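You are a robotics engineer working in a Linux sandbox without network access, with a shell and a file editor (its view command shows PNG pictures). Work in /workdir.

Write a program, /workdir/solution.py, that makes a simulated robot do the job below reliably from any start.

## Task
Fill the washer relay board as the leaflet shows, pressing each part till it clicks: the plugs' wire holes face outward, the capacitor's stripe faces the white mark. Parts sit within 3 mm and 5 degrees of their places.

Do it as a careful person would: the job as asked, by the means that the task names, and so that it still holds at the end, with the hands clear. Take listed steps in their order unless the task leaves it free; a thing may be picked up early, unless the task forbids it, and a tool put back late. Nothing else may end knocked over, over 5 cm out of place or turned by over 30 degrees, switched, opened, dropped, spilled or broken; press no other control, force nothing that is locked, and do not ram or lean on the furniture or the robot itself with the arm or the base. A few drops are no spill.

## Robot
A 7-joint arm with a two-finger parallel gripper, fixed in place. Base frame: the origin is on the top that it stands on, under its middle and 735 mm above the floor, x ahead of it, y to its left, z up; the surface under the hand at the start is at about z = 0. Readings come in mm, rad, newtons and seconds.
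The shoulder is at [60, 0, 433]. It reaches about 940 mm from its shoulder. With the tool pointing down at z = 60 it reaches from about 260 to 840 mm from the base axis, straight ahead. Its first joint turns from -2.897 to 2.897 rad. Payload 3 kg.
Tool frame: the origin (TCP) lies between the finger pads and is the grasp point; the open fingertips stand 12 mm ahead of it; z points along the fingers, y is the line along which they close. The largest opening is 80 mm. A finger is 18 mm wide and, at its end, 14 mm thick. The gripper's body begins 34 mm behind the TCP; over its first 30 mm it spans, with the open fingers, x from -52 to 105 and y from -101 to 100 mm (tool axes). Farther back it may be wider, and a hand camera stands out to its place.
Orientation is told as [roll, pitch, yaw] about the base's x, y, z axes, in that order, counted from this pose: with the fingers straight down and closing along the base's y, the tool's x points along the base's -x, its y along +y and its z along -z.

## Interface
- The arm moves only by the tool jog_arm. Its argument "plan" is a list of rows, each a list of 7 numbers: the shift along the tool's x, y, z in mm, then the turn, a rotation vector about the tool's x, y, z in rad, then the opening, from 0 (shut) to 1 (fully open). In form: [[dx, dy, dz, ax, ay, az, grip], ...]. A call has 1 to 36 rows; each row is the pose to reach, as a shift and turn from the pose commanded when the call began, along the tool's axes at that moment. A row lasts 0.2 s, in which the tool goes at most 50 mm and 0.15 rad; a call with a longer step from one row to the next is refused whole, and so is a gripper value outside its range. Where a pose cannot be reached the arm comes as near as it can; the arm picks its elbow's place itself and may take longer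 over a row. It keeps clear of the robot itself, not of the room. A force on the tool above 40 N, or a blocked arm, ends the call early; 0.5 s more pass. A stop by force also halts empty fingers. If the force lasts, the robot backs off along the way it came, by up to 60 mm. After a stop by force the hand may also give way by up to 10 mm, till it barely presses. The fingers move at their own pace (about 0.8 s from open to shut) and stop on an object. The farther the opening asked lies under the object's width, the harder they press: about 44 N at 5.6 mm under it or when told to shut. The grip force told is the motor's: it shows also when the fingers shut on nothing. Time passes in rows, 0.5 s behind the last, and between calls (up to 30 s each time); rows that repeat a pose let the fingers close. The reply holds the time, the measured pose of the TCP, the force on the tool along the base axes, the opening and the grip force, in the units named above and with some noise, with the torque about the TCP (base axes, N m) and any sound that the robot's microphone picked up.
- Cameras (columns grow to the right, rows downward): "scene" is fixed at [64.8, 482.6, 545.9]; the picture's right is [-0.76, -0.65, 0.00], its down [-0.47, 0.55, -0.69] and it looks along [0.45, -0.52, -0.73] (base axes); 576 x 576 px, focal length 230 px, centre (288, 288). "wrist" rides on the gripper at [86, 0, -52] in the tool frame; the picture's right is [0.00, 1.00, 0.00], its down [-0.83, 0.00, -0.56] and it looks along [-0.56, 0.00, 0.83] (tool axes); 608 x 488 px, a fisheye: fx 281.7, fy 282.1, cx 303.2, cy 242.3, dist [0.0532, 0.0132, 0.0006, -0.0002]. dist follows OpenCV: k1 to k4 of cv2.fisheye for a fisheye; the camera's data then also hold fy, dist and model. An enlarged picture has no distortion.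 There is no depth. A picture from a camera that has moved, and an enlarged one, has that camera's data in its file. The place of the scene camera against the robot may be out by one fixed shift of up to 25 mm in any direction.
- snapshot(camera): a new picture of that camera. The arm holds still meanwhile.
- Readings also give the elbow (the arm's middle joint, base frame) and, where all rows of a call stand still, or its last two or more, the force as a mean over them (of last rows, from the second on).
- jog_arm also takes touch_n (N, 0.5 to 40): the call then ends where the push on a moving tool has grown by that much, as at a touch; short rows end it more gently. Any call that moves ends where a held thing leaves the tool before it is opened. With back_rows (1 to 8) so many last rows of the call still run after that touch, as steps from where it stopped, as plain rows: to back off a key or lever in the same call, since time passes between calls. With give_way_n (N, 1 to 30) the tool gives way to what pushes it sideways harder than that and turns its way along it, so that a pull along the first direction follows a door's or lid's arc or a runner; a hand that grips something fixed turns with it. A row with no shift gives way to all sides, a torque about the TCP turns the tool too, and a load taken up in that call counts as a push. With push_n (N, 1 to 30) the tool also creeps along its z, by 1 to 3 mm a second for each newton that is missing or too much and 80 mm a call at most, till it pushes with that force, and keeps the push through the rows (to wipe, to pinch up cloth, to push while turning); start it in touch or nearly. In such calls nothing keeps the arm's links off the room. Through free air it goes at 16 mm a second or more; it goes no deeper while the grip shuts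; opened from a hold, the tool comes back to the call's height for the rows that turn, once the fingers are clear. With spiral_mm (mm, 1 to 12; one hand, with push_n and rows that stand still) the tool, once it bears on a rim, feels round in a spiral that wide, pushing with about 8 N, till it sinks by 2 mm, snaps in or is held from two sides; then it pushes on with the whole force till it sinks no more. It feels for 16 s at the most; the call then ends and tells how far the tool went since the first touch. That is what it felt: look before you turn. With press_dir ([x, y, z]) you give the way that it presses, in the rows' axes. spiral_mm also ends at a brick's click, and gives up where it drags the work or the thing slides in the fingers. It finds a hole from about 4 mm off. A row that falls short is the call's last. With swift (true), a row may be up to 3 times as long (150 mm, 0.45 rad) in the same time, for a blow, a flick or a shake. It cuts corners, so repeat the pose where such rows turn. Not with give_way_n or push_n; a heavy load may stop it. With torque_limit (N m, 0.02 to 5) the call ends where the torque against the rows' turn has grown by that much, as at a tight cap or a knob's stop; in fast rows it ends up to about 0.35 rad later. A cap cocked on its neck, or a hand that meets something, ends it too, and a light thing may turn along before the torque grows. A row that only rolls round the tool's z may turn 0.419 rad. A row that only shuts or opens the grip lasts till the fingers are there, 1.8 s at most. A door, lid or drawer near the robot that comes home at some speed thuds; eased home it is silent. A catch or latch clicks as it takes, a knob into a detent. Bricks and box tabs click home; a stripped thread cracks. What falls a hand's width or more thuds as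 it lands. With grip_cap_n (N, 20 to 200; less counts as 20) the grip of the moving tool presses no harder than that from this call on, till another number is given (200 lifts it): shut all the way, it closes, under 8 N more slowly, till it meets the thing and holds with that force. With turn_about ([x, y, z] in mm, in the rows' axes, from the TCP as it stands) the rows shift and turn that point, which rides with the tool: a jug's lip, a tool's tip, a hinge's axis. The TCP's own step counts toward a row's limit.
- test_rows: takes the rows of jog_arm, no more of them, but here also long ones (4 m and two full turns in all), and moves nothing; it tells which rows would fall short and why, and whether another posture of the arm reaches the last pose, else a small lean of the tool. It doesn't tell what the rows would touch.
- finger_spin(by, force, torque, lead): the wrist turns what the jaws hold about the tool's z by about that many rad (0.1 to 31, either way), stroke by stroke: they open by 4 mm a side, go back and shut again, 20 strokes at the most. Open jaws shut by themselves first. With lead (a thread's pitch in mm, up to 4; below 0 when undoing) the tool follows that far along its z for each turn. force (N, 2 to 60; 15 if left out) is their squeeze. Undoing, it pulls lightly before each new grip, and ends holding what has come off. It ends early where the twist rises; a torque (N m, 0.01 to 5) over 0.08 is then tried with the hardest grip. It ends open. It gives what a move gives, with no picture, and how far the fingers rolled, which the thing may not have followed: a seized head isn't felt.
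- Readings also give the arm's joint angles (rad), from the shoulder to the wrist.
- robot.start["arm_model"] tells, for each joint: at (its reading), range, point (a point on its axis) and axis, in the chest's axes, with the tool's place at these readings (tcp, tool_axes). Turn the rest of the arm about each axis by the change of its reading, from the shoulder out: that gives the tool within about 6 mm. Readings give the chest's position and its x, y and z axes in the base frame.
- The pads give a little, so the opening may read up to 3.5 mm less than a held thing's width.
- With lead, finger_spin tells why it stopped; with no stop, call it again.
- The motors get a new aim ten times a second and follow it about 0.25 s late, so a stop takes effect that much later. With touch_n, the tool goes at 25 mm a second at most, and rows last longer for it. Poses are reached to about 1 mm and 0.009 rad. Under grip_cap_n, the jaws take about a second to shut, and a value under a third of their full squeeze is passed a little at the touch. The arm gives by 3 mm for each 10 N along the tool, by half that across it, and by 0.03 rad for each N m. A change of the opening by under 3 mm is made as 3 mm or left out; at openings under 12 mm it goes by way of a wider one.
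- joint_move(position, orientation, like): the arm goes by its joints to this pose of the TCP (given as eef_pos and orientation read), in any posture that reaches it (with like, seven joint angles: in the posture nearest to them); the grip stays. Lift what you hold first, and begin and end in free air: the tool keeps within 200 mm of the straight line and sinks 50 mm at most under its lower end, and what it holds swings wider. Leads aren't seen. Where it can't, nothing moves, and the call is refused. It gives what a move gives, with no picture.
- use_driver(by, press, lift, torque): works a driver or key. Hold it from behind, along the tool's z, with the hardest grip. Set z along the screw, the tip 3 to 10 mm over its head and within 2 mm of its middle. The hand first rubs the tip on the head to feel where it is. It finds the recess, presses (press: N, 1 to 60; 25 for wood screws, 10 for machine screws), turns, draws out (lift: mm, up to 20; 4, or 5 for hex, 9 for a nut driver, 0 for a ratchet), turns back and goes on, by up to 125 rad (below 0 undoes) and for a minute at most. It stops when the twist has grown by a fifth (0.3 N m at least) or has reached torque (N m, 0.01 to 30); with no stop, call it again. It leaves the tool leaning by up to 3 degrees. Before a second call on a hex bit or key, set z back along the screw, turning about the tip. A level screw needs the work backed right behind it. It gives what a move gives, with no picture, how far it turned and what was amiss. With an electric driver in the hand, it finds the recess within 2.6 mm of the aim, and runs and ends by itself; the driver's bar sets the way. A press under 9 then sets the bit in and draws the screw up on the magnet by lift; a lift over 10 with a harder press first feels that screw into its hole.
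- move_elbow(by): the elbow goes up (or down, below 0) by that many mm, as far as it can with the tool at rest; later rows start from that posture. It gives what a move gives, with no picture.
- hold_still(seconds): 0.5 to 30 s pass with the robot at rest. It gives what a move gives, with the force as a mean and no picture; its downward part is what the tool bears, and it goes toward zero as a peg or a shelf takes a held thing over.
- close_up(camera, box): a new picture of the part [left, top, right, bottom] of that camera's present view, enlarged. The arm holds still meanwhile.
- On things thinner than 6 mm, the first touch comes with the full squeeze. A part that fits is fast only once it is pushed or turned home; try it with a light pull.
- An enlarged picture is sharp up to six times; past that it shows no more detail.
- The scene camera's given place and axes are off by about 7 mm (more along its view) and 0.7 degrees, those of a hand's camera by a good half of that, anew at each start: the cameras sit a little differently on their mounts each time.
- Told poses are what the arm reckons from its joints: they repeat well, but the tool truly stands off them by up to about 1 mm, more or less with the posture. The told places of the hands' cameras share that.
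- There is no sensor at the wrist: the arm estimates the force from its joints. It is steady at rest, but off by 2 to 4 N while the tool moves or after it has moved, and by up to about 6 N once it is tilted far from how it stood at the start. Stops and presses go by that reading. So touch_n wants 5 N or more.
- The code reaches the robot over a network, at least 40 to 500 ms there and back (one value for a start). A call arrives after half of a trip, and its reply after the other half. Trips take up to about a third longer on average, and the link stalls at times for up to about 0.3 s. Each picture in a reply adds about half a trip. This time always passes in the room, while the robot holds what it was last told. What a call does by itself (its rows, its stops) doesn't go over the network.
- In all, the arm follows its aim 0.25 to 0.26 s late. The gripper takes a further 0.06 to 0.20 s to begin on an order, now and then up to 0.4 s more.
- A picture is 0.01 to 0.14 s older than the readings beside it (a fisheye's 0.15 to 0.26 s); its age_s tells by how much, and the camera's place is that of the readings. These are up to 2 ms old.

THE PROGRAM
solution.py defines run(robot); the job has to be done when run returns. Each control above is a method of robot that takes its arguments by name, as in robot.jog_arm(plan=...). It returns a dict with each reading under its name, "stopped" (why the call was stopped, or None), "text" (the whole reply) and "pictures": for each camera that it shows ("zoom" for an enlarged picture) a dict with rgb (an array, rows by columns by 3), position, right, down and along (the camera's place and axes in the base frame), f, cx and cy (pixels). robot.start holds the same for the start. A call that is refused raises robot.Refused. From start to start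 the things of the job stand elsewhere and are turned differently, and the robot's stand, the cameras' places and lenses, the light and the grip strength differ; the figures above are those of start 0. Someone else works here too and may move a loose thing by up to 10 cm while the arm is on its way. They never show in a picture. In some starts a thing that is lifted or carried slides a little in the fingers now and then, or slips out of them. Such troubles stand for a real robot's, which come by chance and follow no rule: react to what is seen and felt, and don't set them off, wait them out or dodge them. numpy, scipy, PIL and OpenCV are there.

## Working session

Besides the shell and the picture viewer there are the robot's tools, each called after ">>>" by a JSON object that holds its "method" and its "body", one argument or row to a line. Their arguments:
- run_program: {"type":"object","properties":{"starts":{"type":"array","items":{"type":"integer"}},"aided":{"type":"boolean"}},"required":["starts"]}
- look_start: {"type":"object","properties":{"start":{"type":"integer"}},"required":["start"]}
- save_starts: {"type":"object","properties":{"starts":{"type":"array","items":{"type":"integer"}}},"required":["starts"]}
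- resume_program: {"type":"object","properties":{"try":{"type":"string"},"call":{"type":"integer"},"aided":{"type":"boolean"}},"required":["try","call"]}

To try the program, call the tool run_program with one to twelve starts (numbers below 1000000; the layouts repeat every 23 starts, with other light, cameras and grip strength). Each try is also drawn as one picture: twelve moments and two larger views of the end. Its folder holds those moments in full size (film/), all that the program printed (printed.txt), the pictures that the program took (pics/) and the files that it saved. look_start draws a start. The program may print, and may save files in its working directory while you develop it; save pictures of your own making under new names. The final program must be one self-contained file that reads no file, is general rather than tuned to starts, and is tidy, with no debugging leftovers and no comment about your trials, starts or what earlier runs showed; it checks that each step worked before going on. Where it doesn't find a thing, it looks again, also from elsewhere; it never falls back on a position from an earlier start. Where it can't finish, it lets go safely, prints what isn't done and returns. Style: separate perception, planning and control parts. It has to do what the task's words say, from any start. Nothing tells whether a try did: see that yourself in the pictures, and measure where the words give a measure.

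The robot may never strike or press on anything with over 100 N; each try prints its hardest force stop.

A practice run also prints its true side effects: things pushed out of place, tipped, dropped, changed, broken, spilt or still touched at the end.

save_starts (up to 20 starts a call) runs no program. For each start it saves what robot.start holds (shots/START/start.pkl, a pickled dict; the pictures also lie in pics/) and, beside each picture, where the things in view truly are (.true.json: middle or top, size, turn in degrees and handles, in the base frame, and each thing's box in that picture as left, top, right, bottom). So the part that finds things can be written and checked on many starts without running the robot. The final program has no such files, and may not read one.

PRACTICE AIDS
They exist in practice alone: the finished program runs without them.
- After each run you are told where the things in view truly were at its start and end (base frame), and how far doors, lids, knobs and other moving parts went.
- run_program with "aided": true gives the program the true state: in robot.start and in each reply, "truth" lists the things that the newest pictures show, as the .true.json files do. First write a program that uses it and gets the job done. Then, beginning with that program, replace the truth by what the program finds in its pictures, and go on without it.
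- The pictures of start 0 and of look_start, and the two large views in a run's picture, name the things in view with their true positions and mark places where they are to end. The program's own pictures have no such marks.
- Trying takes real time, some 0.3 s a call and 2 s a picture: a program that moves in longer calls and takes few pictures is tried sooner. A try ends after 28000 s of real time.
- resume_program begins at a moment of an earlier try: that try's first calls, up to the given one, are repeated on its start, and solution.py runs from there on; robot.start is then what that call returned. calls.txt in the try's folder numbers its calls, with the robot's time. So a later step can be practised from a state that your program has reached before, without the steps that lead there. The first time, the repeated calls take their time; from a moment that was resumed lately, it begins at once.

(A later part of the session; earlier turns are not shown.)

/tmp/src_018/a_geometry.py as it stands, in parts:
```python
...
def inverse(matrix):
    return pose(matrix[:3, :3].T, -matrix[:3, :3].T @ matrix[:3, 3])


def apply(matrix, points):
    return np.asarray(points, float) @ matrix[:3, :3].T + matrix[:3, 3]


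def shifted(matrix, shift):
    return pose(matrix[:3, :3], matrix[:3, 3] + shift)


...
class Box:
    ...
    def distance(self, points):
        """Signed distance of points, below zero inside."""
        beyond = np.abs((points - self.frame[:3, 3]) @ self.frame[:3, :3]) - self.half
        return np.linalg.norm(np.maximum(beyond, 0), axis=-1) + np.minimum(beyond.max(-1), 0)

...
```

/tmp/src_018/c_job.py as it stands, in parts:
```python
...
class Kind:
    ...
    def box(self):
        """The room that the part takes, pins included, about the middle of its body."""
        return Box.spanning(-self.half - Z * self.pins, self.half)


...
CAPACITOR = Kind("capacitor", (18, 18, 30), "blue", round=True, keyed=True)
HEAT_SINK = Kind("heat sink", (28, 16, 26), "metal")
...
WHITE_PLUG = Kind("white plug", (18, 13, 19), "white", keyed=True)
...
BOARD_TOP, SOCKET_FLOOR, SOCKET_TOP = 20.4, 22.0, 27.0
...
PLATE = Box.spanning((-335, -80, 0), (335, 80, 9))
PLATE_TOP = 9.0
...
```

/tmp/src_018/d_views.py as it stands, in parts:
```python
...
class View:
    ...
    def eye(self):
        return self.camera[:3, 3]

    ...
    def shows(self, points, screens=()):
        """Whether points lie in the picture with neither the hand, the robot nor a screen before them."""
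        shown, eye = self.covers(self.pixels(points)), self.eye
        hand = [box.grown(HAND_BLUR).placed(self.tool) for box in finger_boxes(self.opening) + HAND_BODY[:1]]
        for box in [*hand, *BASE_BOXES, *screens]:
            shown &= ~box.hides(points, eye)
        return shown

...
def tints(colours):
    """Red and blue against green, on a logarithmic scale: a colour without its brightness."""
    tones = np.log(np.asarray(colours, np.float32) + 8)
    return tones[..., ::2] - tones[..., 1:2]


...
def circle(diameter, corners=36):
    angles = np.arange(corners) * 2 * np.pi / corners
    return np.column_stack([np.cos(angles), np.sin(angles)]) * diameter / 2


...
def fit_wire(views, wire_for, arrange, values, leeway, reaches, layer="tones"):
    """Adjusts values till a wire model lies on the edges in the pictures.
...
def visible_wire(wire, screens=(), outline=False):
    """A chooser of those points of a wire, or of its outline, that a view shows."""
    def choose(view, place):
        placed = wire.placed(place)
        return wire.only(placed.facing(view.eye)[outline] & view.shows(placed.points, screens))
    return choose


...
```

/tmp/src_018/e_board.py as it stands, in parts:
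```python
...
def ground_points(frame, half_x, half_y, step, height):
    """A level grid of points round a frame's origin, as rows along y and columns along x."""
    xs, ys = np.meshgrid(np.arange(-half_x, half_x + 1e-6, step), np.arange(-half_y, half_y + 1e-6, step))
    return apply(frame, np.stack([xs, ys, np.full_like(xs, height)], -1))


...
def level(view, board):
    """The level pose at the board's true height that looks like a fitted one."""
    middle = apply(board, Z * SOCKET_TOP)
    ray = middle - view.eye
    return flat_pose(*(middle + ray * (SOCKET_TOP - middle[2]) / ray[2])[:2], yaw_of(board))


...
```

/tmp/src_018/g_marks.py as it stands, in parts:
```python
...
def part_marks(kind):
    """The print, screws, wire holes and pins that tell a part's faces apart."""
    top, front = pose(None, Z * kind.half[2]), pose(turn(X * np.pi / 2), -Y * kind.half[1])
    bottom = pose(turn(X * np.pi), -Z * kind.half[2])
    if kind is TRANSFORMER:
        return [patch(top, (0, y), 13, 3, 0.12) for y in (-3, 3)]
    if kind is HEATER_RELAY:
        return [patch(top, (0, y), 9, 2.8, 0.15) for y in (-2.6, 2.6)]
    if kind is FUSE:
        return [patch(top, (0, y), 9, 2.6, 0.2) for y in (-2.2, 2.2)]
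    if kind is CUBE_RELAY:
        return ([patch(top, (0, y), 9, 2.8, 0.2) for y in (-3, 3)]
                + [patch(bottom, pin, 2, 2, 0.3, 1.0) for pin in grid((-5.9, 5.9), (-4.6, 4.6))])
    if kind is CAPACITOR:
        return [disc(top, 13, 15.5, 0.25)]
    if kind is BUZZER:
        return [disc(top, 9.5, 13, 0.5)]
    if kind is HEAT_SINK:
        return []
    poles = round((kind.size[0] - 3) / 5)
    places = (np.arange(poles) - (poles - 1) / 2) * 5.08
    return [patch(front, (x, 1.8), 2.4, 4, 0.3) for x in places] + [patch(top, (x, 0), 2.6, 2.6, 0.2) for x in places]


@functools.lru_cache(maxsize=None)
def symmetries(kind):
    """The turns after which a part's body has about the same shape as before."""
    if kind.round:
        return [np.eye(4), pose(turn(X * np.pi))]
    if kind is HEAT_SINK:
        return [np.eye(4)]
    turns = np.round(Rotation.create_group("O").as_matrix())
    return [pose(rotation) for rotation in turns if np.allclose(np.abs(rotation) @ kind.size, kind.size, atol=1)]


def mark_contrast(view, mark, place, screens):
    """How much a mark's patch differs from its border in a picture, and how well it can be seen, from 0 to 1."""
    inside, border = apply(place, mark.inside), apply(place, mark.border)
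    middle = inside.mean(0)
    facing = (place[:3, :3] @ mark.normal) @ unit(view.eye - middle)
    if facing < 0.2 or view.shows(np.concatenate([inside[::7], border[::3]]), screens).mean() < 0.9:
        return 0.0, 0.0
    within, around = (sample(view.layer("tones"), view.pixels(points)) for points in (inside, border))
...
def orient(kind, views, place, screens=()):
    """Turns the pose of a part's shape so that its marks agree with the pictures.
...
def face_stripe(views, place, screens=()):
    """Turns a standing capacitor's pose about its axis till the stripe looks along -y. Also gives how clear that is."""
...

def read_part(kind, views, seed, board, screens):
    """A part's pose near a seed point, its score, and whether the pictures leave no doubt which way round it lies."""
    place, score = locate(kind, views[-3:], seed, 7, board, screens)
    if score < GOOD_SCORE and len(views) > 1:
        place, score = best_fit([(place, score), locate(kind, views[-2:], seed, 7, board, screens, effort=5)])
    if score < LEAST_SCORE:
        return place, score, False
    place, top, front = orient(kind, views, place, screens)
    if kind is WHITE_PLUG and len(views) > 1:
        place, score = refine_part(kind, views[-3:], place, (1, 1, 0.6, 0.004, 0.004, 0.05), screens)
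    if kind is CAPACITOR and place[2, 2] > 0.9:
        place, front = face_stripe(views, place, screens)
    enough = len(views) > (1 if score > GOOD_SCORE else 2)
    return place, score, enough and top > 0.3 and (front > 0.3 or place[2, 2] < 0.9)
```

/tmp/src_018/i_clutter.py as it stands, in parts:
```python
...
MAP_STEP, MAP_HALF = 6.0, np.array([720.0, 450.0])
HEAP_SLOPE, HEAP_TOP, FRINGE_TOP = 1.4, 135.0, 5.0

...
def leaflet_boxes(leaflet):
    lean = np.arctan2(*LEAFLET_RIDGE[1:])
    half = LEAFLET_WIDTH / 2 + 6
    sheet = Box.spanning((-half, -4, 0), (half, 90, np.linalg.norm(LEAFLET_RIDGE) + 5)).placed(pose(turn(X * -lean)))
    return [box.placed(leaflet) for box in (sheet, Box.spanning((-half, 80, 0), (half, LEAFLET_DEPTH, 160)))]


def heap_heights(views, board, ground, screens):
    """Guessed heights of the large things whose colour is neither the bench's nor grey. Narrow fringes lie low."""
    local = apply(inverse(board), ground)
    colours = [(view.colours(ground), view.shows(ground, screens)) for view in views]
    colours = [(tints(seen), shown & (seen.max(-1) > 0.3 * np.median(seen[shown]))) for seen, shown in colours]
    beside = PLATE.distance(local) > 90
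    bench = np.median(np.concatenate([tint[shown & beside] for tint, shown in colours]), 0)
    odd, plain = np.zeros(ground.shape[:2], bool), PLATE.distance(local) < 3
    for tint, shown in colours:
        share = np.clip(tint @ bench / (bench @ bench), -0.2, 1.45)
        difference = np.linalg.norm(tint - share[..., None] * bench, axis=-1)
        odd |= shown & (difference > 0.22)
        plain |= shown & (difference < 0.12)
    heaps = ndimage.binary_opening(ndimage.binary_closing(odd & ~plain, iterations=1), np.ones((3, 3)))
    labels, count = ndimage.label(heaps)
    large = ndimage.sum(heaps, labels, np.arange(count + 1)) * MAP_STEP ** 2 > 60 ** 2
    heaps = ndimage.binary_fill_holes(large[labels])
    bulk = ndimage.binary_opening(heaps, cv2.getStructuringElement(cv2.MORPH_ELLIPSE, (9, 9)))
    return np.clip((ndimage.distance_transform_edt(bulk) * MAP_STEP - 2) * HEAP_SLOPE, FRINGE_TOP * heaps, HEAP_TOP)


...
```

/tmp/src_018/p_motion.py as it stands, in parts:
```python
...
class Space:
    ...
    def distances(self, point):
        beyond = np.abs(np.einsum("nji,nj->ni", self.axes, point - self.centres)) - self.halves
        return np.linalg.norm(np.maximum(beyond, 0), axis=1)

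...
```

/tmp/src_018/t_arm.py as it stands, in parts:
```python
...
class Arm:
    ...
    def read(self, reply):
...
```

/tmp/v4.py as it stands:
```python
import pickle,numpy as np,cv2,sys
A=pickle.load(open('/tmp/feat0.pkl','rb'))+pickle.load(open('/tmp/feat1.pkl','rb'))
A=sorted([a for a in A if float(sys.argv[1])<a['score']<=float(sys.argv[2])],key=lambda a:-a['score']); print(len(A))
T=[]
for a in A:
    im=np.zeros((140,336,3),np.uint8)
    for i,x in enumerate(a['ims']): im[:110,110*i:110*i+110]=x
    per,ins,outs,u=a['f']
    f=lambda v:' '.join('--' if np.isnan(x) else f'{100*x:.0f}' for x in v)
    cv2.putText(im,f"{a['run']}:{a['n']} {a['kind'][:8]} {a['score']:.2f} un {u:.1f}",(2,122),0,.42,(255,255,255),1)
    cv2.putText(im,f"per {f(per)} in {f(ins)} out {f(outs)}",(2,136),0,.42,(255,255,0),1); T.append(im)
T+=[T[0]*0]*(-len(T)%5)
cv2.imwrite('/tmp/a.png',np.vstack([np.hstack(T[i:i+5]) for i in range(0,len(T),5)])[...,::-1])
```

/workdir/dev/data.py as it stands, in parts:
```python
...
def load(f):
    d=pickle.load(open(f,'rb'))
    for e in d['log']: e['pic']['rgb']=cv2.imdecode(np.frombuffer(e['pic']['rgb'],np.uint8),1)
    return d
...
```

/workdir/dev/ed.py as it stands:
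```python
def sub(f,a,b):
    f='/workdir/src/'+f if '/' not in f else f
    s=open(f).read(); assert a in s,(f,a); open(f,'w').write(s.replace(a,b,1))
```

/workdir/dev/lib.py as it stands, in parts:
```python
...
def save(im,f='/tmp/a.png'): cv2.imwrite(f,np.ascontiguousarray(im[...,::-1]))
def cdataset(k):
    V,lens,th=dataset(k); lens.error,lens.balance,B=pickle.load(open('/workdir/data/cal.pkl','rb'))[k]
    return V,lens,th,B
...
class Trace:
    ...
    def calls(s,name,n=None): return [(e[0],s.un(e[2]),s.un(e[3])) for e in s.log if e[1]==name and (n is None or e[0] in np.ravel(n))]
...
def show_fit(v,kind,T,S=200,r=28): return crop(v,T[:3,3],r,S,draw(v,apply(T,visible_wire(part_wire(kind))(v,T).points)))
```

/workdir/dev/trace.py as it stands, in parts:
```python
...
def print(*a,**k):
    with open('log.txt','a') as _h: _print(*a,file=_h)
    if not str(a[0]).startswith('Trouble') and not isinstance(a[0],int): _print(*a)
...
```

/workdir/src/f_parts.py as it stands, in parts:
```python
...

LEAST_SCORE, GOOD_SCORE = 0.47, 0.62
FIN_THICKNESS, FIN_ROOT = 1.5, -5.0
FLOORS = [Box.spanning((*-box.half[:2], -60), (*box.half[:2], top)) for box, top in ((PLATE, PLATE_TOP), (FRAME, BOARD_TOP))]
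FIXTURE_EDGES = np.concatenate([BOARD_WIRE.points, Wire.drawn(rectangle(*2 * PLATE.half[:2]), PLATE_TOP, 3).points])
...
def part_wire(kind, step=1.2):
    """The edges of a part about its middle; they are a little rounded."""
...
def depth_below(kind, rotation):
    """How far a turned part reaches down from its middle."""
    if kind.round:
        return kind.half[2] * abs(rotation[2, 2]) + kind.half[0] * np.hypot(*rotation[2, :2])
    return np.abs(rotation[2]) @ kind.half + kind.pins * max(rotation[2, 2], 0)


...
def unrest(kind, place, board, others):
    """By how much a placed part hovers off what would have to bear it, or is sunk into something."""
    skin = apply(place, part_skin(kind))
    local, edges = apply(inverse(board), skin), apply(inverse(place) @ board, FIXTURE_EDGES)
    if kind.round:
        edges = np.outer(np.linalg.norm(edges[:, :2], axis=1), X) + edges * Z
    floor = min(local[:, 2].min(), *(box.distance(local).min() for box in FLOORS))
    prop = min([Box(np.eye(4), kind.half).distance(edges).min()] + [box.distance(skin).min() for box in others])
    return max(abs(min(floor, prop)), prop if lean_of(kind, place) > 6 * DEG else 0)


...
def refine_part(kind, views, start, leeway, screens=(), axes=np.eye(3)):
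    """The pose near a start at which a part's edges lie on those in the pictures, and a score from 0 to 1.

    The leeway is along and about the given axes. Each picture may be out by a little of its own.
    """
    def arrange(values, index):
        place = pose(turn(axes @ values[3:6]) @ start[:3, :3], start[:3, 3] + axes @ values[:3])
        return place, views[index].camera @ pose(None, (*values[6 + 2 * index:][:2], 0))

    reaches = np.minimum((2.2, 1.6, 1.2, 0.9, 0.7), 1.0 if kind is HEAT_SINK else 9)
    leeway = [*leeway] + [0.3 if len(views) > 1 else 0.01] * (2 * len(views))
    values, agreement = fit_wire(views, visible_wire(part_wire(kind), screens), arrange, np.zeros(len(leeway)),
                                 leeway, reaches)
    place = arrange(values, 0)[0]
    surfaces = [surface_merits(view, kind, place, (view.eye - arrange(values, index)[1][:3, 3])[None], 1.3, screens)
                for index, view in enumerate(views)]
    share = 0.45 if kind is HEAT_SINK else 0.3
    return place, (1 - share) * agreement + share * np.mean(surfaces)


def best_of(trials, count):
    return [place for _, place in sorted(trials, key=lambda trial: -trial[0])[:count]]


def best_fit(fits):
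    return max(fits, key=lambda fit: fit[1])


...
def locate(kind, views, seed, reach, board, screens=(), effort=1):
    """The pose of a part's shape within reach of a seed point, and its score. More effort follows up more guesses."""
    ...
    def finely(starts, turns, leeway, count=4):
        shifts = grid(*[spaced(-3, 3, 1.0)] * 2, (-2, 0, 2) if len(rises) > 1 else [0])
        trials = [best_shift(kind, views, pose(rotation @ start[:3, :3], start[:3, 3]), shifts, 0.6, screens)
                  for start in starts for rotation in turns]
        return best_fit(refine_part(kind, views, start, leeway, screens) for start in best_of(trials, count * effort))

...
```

View /tmp/a.png

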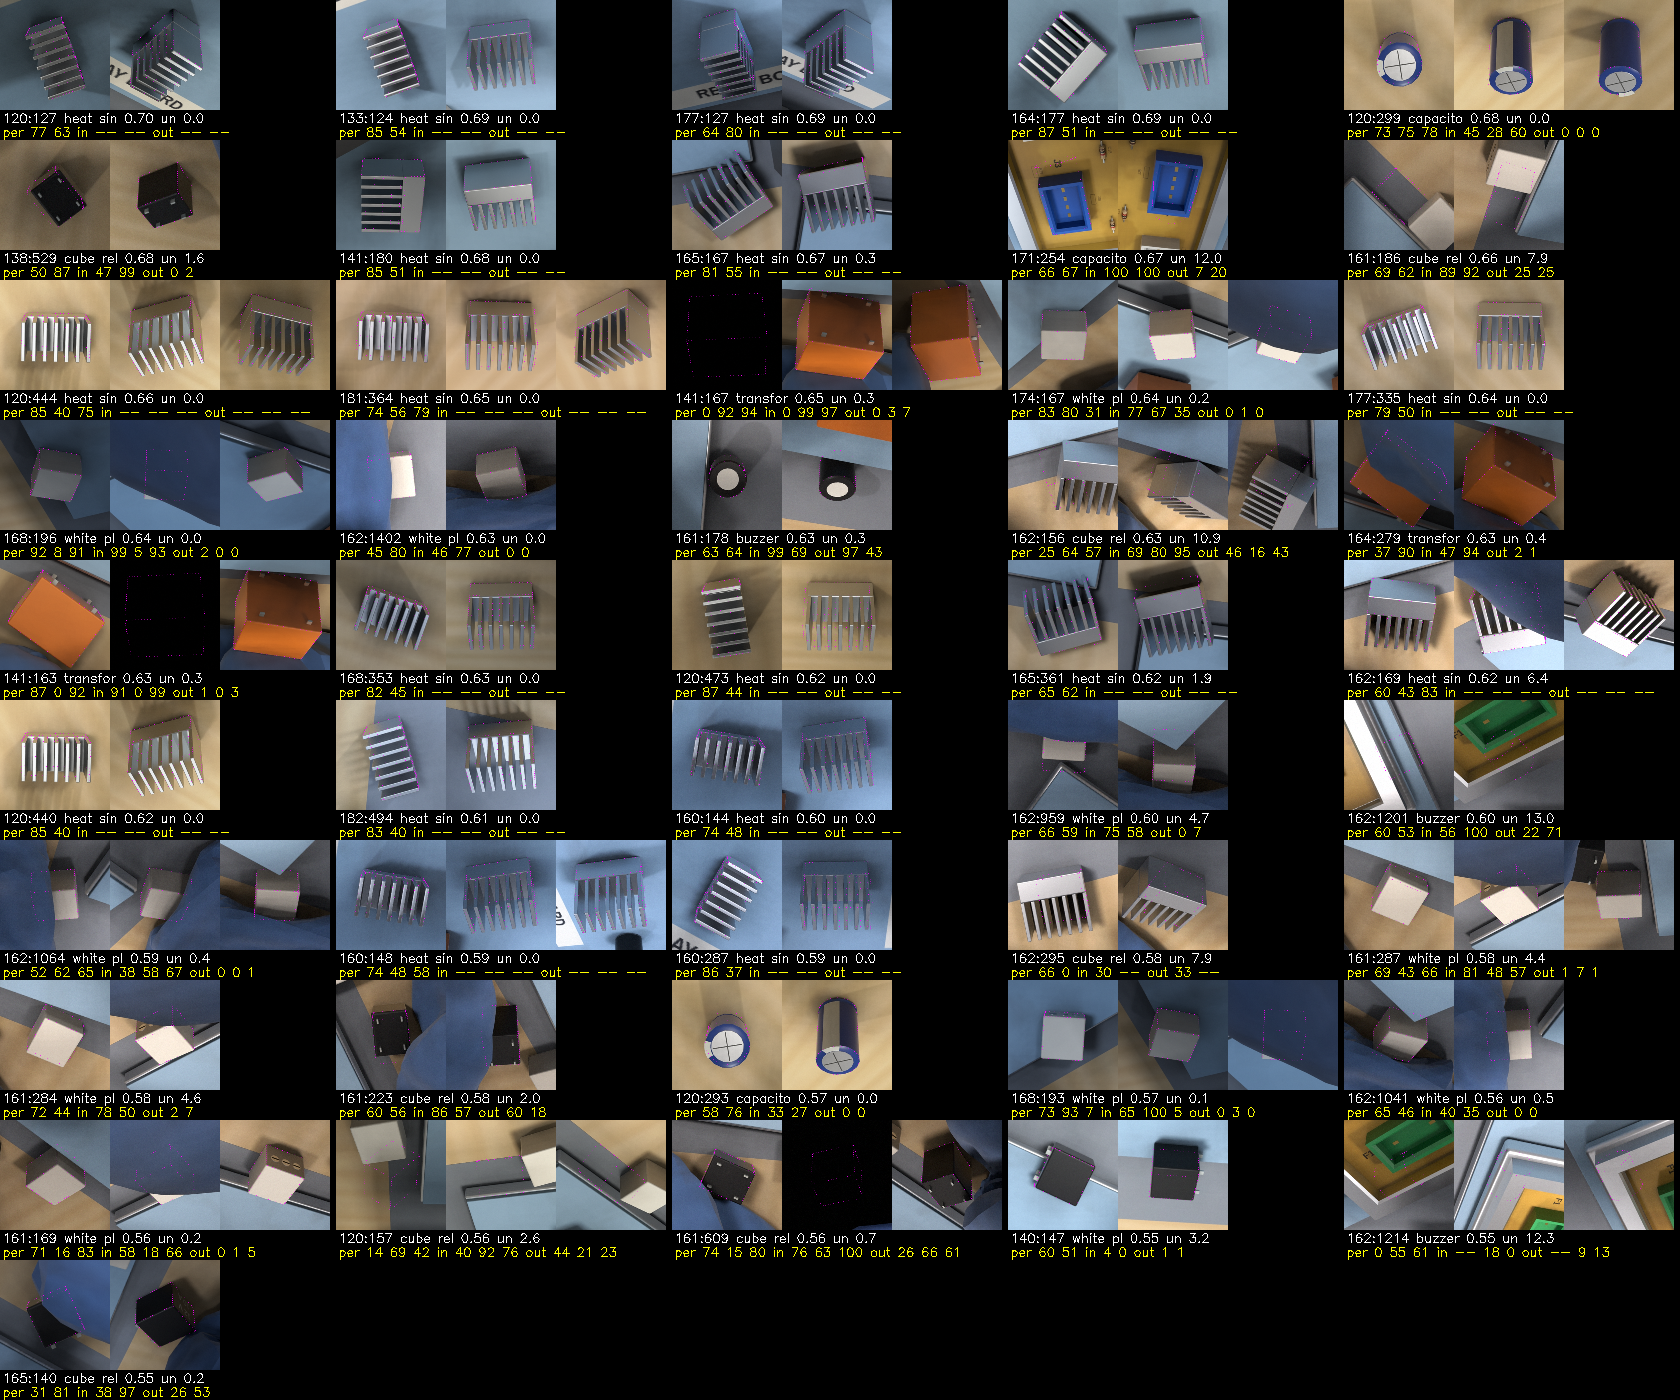

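```bash
cd /workdir && export OMP_NUM_THREADS=1 OPENBLAS_NUM_THREADS=1 && sed -i 's/A=sorted(\[a for a in A if float(sys.argv\[1\])<a\[.score.\]<=float(sys.argv\[2\])\]/A=sorted([a for a in A if eval(sys.argv[1])]/' /tmp/v4.py && python3 /tmp/v4.py "a['score']>.7 and a['f'][3]>2.2 or .47<a['score']<.55 and a['f'][3]<4.5"
```

```text
21
```

View /tmp/a.png

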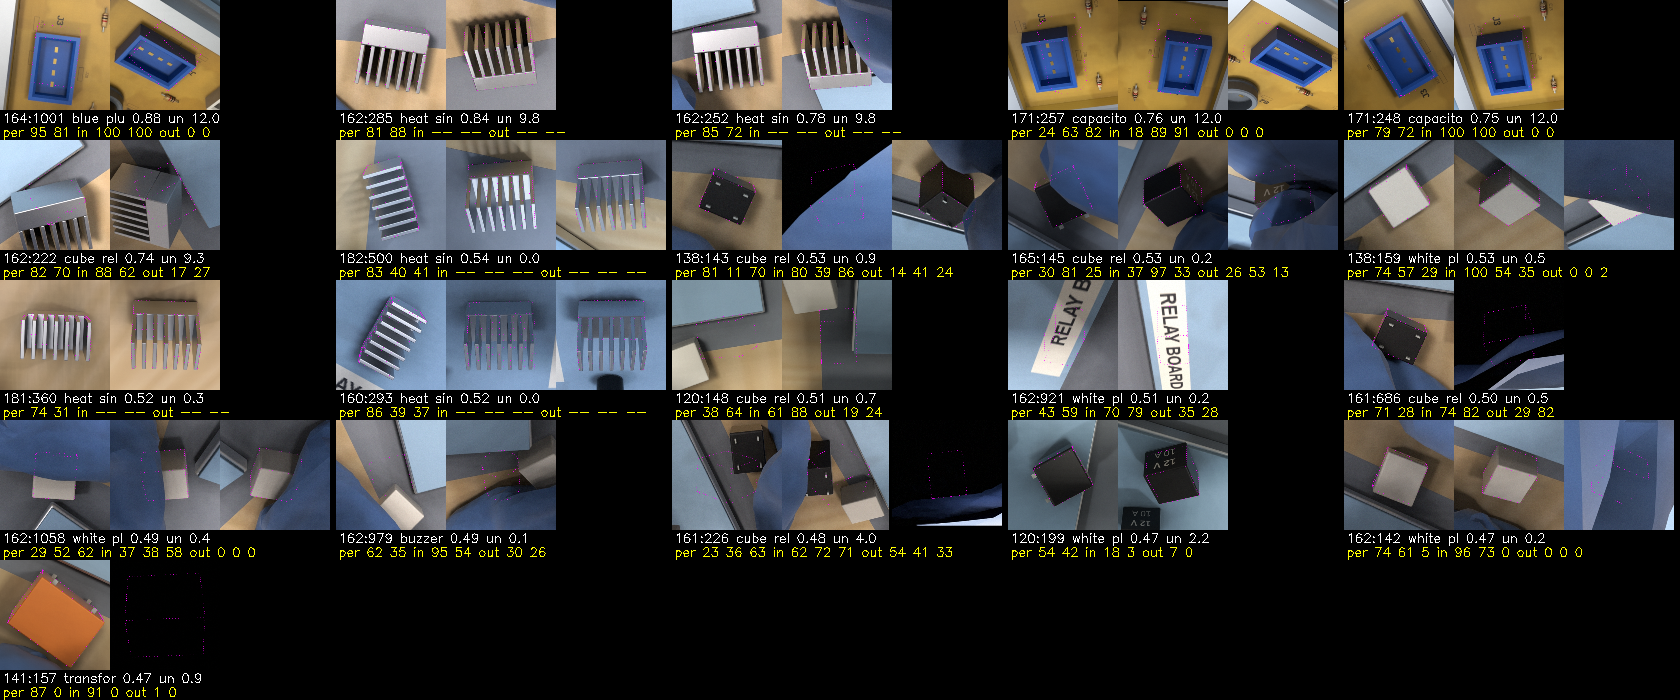

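```bash
cd /workdir && export OMP_NUM_THREADS=1 OPENBLAS_NUM_THREADS=1 && python3 - <<'E'
exec(open('dev/ed.py').read())
f='f_parts.py'
sub(f,'''    prop = min([Box(np.eye(4), kind.half).distance(edges).min()] + [box.distance(skin).min() for box in others])
''','''    prop = min([Box(np.eye(4), kind.half).distance(edges).min()] + [box.distance(skin).min() / 2 for box in others])
''')
sub(f,'''    share = 0.45 if kind is HEAT_SINK else 0.3
    return place, (1 - share) * agreement + share * np.mean(surfaces)
''','''    if kind is HEAT_SINK:
        return place, 0.55 * agreement + 0.45 * np.max(surfaces)
    return place, 0.7 * agreement + 0.3 * np.mean(surfaces)


def shows_part(view, kind, place, screens):
    """Whether a picture has most of the edges of a placed part."""
    _, agreement = fit_wire([view], visible_wire(part_wire(kind), screens),
                            lambda values, _: (shifted(place, values), view.camera), np.zeros(3), [0.4] * 3, (1.2, 0.9, 0.7))
    return agreement > 0.42


def rest_part(kind, views, start, leeway, board, screens):
    """A refined pose, and a score that is the lower the less a part could rest like that.

    One picture tells little of the depth, so the part may move along the line of sight to another level.
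    """
    place, score = refine_part(kind, views, start, leeway, screens)
    if len(views) == 1 and unrest(kind, place, board, screens) > 2:
        ray, lowest = place[:3, 3] - views[0].eye, place[2, 3] - depth_below(kind, place[:3, :3])
        options = [shifted(place, ray * (height - lowest) / ray[2]) for height in LEVELS if abs(height - lowest) < 20]
        start = min([place, *options], key=lambda option: unrest(kind, option, board, screens))
        place, score = refine_part(kind, views, start, (*leeway[:2], 0.2, *leeway[3:]), screens)
    return place, score - 0.03 * np.clip(unrest(kind, place, board, screens) - 1.5, 0, 12)
''')
sub(f,'''        return best_fit(refine_part(kind, views, start, leeway, screens) for start in best_of(trials, count * effort))''',
'''        return best_fit(rest_part(kind, views, start, leeway, board, screens) for start in best_of(trials, count * effort))''')
sub(f,'FLOORS = ','LEVELS = (0.0, PLATE_TOP, BOARD_TOP, SOCKET_TOP)\nFLOORS = ')
sub(f,'LEAST_SCORE, GOOD_SCORE = 0.47, 0.62','LEAST_SCORE, GOOD_SCORE, PLAIN_SCORE = 0.47, 0.62, 0.8')
s=open('src/g_marks.py').read(); i=s.index('def read_part(')
s=s[:i]+'''def read_shape(kind, views, seed, board, screens):
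    """The pose of a part's shape near a seed point, its score, and those of the pictures that show it there."""
    readings = []
    for effort in (1, 4):
        place, score = locate(kind, views[-3:], seed, 7, board, screens, effort)
        shown = [view for view in views if shows_part(view, kind, place, screens)]
        if 0 < len(shown) < len(views):
            place, score = locate(kind, shown[-3:], place[:3, 3], 5, board, screens)
        readings.append((place, score, shown if score > LEAST_SCORE else []))
        if score > GOOD_SCORE and len(shown) > 1 or len(views) == 1:
            break
    return max(readings, key=lambda reading: reading[1] + 0.25 * min(len(reading[2]), 2))


def read_marks(kind, views, place, screens):
    """The pose of a part whose shape is located, and whether the pictures leave no doubt which way round it lies."""
    place, top, front = orient(kind, views, place, screens)
    if kind is WHITE_PLUG and len(views) > 1:
        place, _ = refine_part(kind, views[-3:], place, (1, 1, 0.6, 0.004, 0.004, 0.05), screens)
    if kind is CAPACITOR and place[2, 2] > 0.9:
        place, front = face_stripe(views, place, screens)
    return place, top > 0.3 and (front > 0.3 or place[2, 2] < 0.9)
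'''
open('src/g_marks.py','w').write(s)
E
cat > dev/t_read.py <<'E'
exec(open('/workdir/dev/lib.py').read())
A=pickle.load(open('/tmp/feat0.pkl','rb'))+pickle.load(open('/tmp/feat1.pkl','rb'))
A=[a for a in A if a['score']<.70 or a['f'][3]>2.2][int(sys.argv[1])::2]; out=[]; TT={}
for a in A:
    T=TT.setdefault(a['run'],None) or Trace('start'+a['run']); TT[a['run']]=T
    n,ar,r=[c for c in T.calls('read_part',a['n']) if abs(c[2][1]-a['score'])<1e-6][0]
    kind,vs,seed,B,scr=ar; t=time.time()
    P,sc,sh=read_shape(kind,vs[-3:],seed,B,scr)
    out.append(dict(a,old=a['score'],score=sc,f=([float(v in sh) for v in vs[-3:]],[a['score']],[(time.time()-t)/100],unrest(kind,P,B,scr)),ims=[show_fit(v,kind,P,110,24) for v in vs[-3:]],nv=len(sh)))
pickle.dump(out,open(f'/tmp/read{sys.argv[1]}.pkl','wb'))
E
time (python3 dev/t_read.py 0 & python3 dev/t_read.py 1; wait); sed 's/feat/read/g' /tmp/v4.py > /tmp/v5.py; python3 /tmp/v5.py "a['nv']>1 and .5<a['score']<.72 or a['nv']==1 and a['score']>.68"
```

```text
41
real	5m48.153s
user	10m52.065s
sys	0m0.580s
```

View /tmp/a.png

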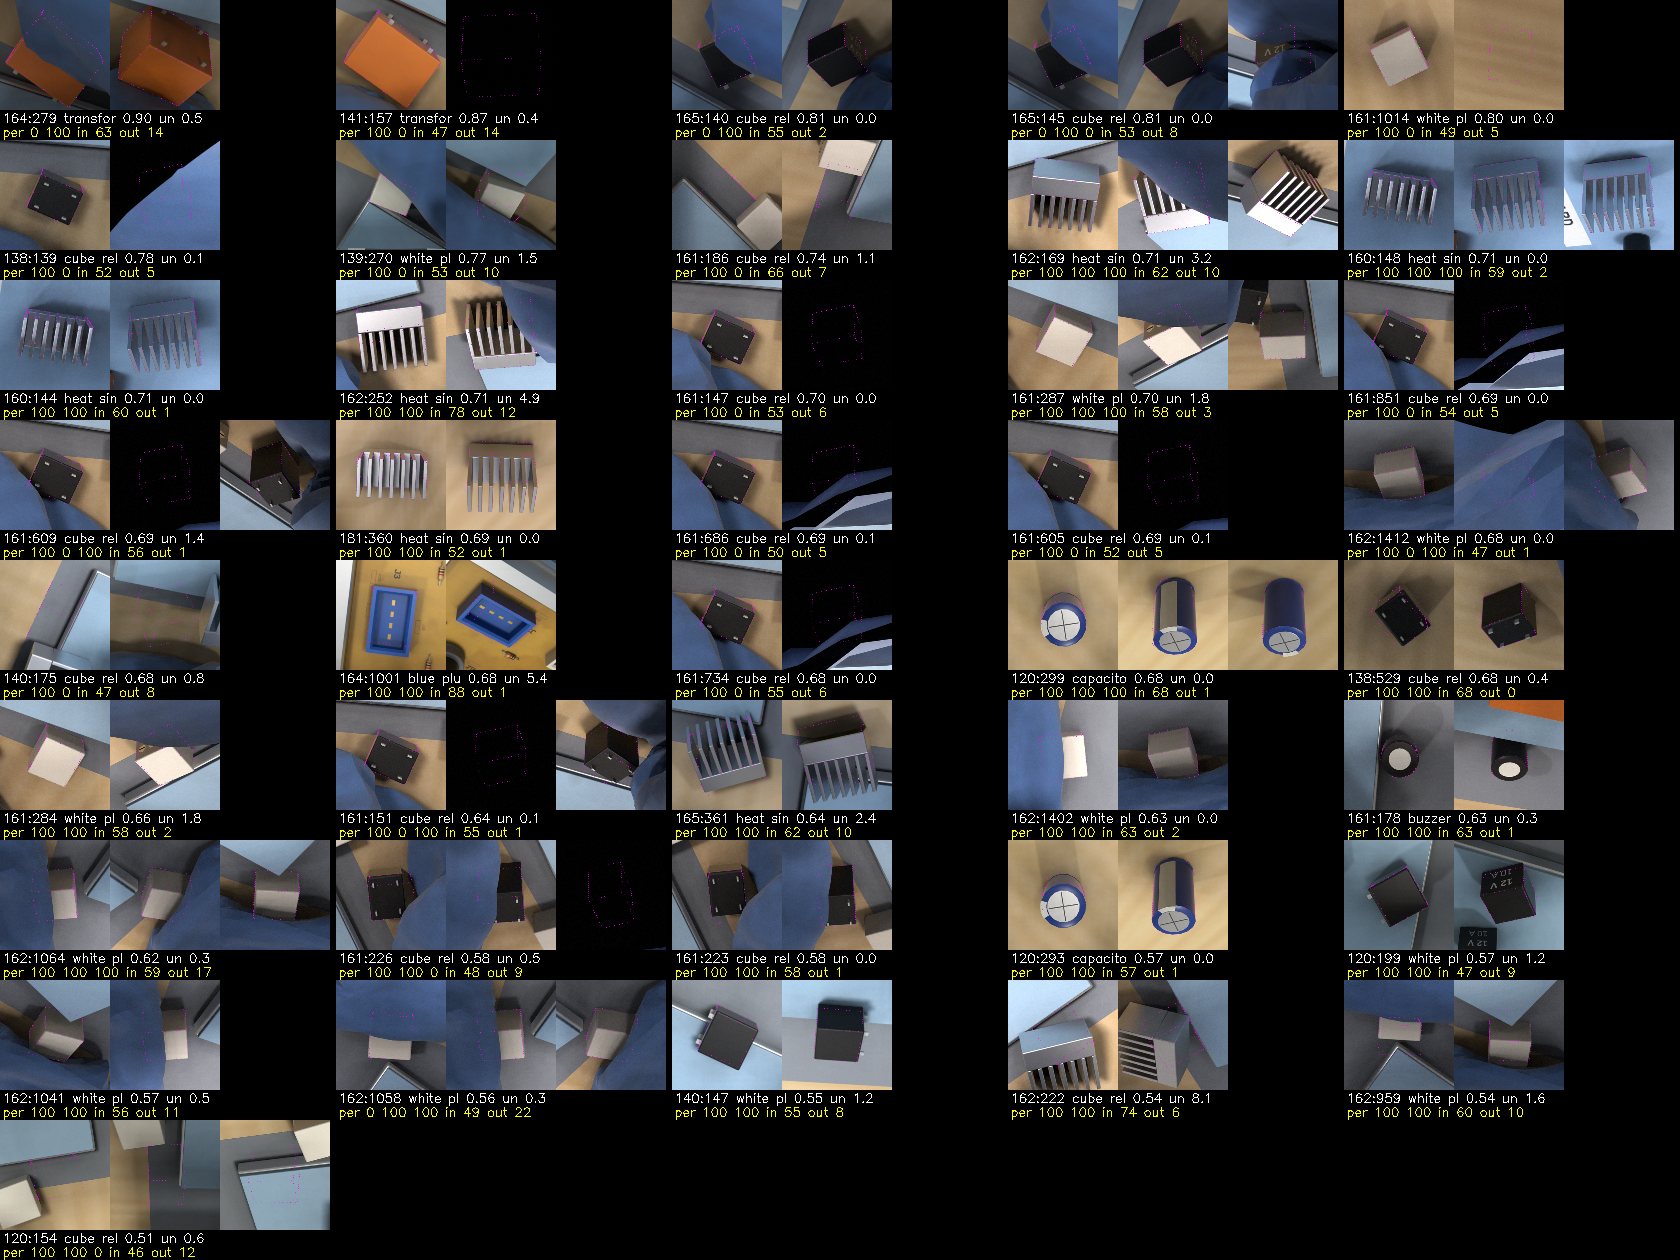

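```bash
cd /workdir && export OMP_NUM_THREADS=1 OPENBLAS_NUM_THREADS=1 && python3 - <<'E'
exec(open('dev/ed.py').read())
sub('f_parts.py','score - 0.03 * np.clip(unrest(kind, place, board, screens) - 1.5, 0, 12)','score - 0.013 * np.clip(unrest(kind, place, board, screens) - 1, 0, 5.5) ** 2')
s=open('src/i_clutter.py').read(); i=s.index('def heap_heights(')
s=s[:i].replace('HEAP_SLOPE, HEAP_TOP, FRINGE_TOP = 1.4, 135.0, 5.0','MAP_LEVELS, HEAP_TOP = np.arange(0, 330, MAP_STEP), 170.0')+'''def heap_footprints(views, board, ground, screens):
    """The patches of ground that are covered by large things whose colour is neither the bench's nor grey, each with its tint."""
    local = apply(inverse(board), ground)
    colours = [(view.colours(ground), view.shows(ground, screens)) for view in views]
    colours = [(tints(seen), shown & (seen.max(-1) > 0.3 * np.median(seen[shown]))) for seen, shown in colours if shown.any()]
    beside = PLATE.distance(local) > 90
    bench = np.median(np.concatenate([tint[shown & beside] for tint, shown in colours]), 0)
    odd, plain = np.zeros(ground.shape[:2], bool), PLATE.distance(local) < 3
    for tint, shown in colours:
        share = np.clip(tint @ bench / (bench @ bench), -0.2, 1.45)
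        difference = np.linalg.norm(tint - share[..., None] * bench, axis=-1)
        odd |= shown & (difference > 0.22)
        plain |= shown & (difference < 0.12)
    labels, count = ndimage.label(ndimage.binary_opening(ndimage.binary_closing(odd & ~plain), np.ones((3, 3))))
    for label in range(1, count + 1):
        patch = ndimage.binary_fill_holes(labels == label)
        if patch.sum() * MAP_STEP ** 2 > 60 ** 2:
            yield patch, np.median(np.concatenate([tint[shown & patch] for tint, shown in colours]), 0)


def carve_heap(views, ground, patch, tint, screens):
    """The cells over a patch of ground that a heap may fill: those that no picture shows in another colour."""
    top = min(1.6 * ndimage.distance_transform_edt(patch).max() * MAP_STEP, HEAP_TOP)
    bulge = np.minimum(MAP_LEVELS, 0.3 * top)
    solid = (ndimage.distance_transform_edt(~patch)[..., None] * MAP_STEP <= bulge) & (MAP_LEVELS < top)
    for view in views:
        cells = np.nonzero(solid)
        points = ground[cells[:2]] + np.outer(MAP_LEVELS[cells[2]], Z)
        colours = view.colours(points)
        solid[cells] = ~((tints(colours) @ tint < 0.55 * tint @ tint) & (colours.max(-1) > 45) & view.shows(points, screens))
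    return solid


def depths(solid):
    """For each cell of a map, its distance from the solid cells, or below zero from the free ones."""
    if not solid.any():
        return np.full(solid.shape, np.inf, np.float32)
    return np.float32(np.where(solid, 0.5 - ndimage.distance_transform_edt(solid),
                               ndimage.distance_transform_edt(~solid) - 0.5) * MAP_STEP)


class Heaps:
    """The heaps of cloth round the fixture, as a map of distances. Narrow bits count as fringes that lie flat."""

    def __init__(self, views, board, screens):
        ground = ground_points(board, *MAP_HALF, MAP_STEP, 0)
        solid = np.zeros((*ground.shape[:2], len(MAP_LEVELS)), bool)
        self.to_map, self.nearest_points, fringes = inverse(board), [], solid.copy()
        for patch, tint in heap_footprints(views, board, ground, screens):
            solid |= carve_heap(views, ground, patch, tint, screens)
            fringes[patch, 0] = True
            self.nearest_points.append(min(ground[patch], key=lambda point: np.linalg.norm(point - board[:3, 3])))
        self.distances = depths((depths(depths(solid) < -16) < 17) | fringes)

    def distance(self, points):
        cells = np.rint((apply(self.to_map, points) + (*MAP_HALF, 0)) / MAP_STEP).astype(int)
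        return self.distances[tuple(np.clip(cells[..., axis], 0, size - 1) for axis, size in zip((1, 0, 2), self.distances.shape))]

    def hides(self, points, eye):
        """Whether a heap stands between the eye and each point."""
        return np.any([self.distance(points + (eye - points) * share) < 0 for share in np.linspace(0.08, 1, 24)], 0)
'''
open('src/i_clutter.py','w').write(s)
E
cat > /tmp/v6.py <<'E'
exec(open('/workdir/dev/lib.py').read())
rows=[]
for k in map(int,sys.argv[1:]):
    V,lens,th,B=cdataset(k); vs=V['over']+V.get('map',[])+V['station']
    B,L,h,parts=pickle.load(open(f'/workdir/data/scene{k}.pkl','rb')); t=time.time()
    H=Heaps(vs,B,leaflet_boxes(L)); print(k,round(time.time()-t,1),apply(inverse(B),H.nearest_points).round()[:,:2].tolist())
    S=H.distances<0; top=(S*(MAP_LEVELS+3)).max(-1); im=cv2.applyColorMap(np.uint8(top*1.4),cv2.COLORMAP_JET)[...,::-1].copy(); im[top==0]=255
    im=cv2.resize(im,None,fx=2,fy=2,interpolation=0)[::-1][50:-50].copy()
    for i,T in parts: p=(apply(inverse(B),T[:3,3])[:2]*(1,-1)+MAP_HALF)/3; cv2.circle(im,(int(p[0]),int(p[1])-50),3,(255,0,0),-1)
    side=cv2.resize(np.uint8(255-200*S[55:100].any(0).T[::-1][20:]),None,fx=2,fy=2,interpolation=0)
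    rows.append(np.vstack([im,np.dstack([side]*3),im[:3]*0]))
save(np.vstack([np.hstack(rows[i:i+3]) for i in range(0,len(rows),3)]))
E
python3 /tmp/v6.py 0 1 4 10 18 22
```

```text
0 1.6 [[-396.0, 0.0], [372.0, 54.0]]
1 1.7 [[-402.0, 12.0], [372.0, 54.0]]
4 1.5 [[-390.0, 12.0], [372.0, 54.0]]
10 1.6 [[-402.0, 0.0], [372.0, 54.0], [612.0, 162.0]]
18 1.7 [[-390.0, 6.0], [372.0, 54.0], [612.0, 120.0]]
22 1.4 [[-396.0, 0.0], [366.0, 54.0], [552.0, 36.0]]
```

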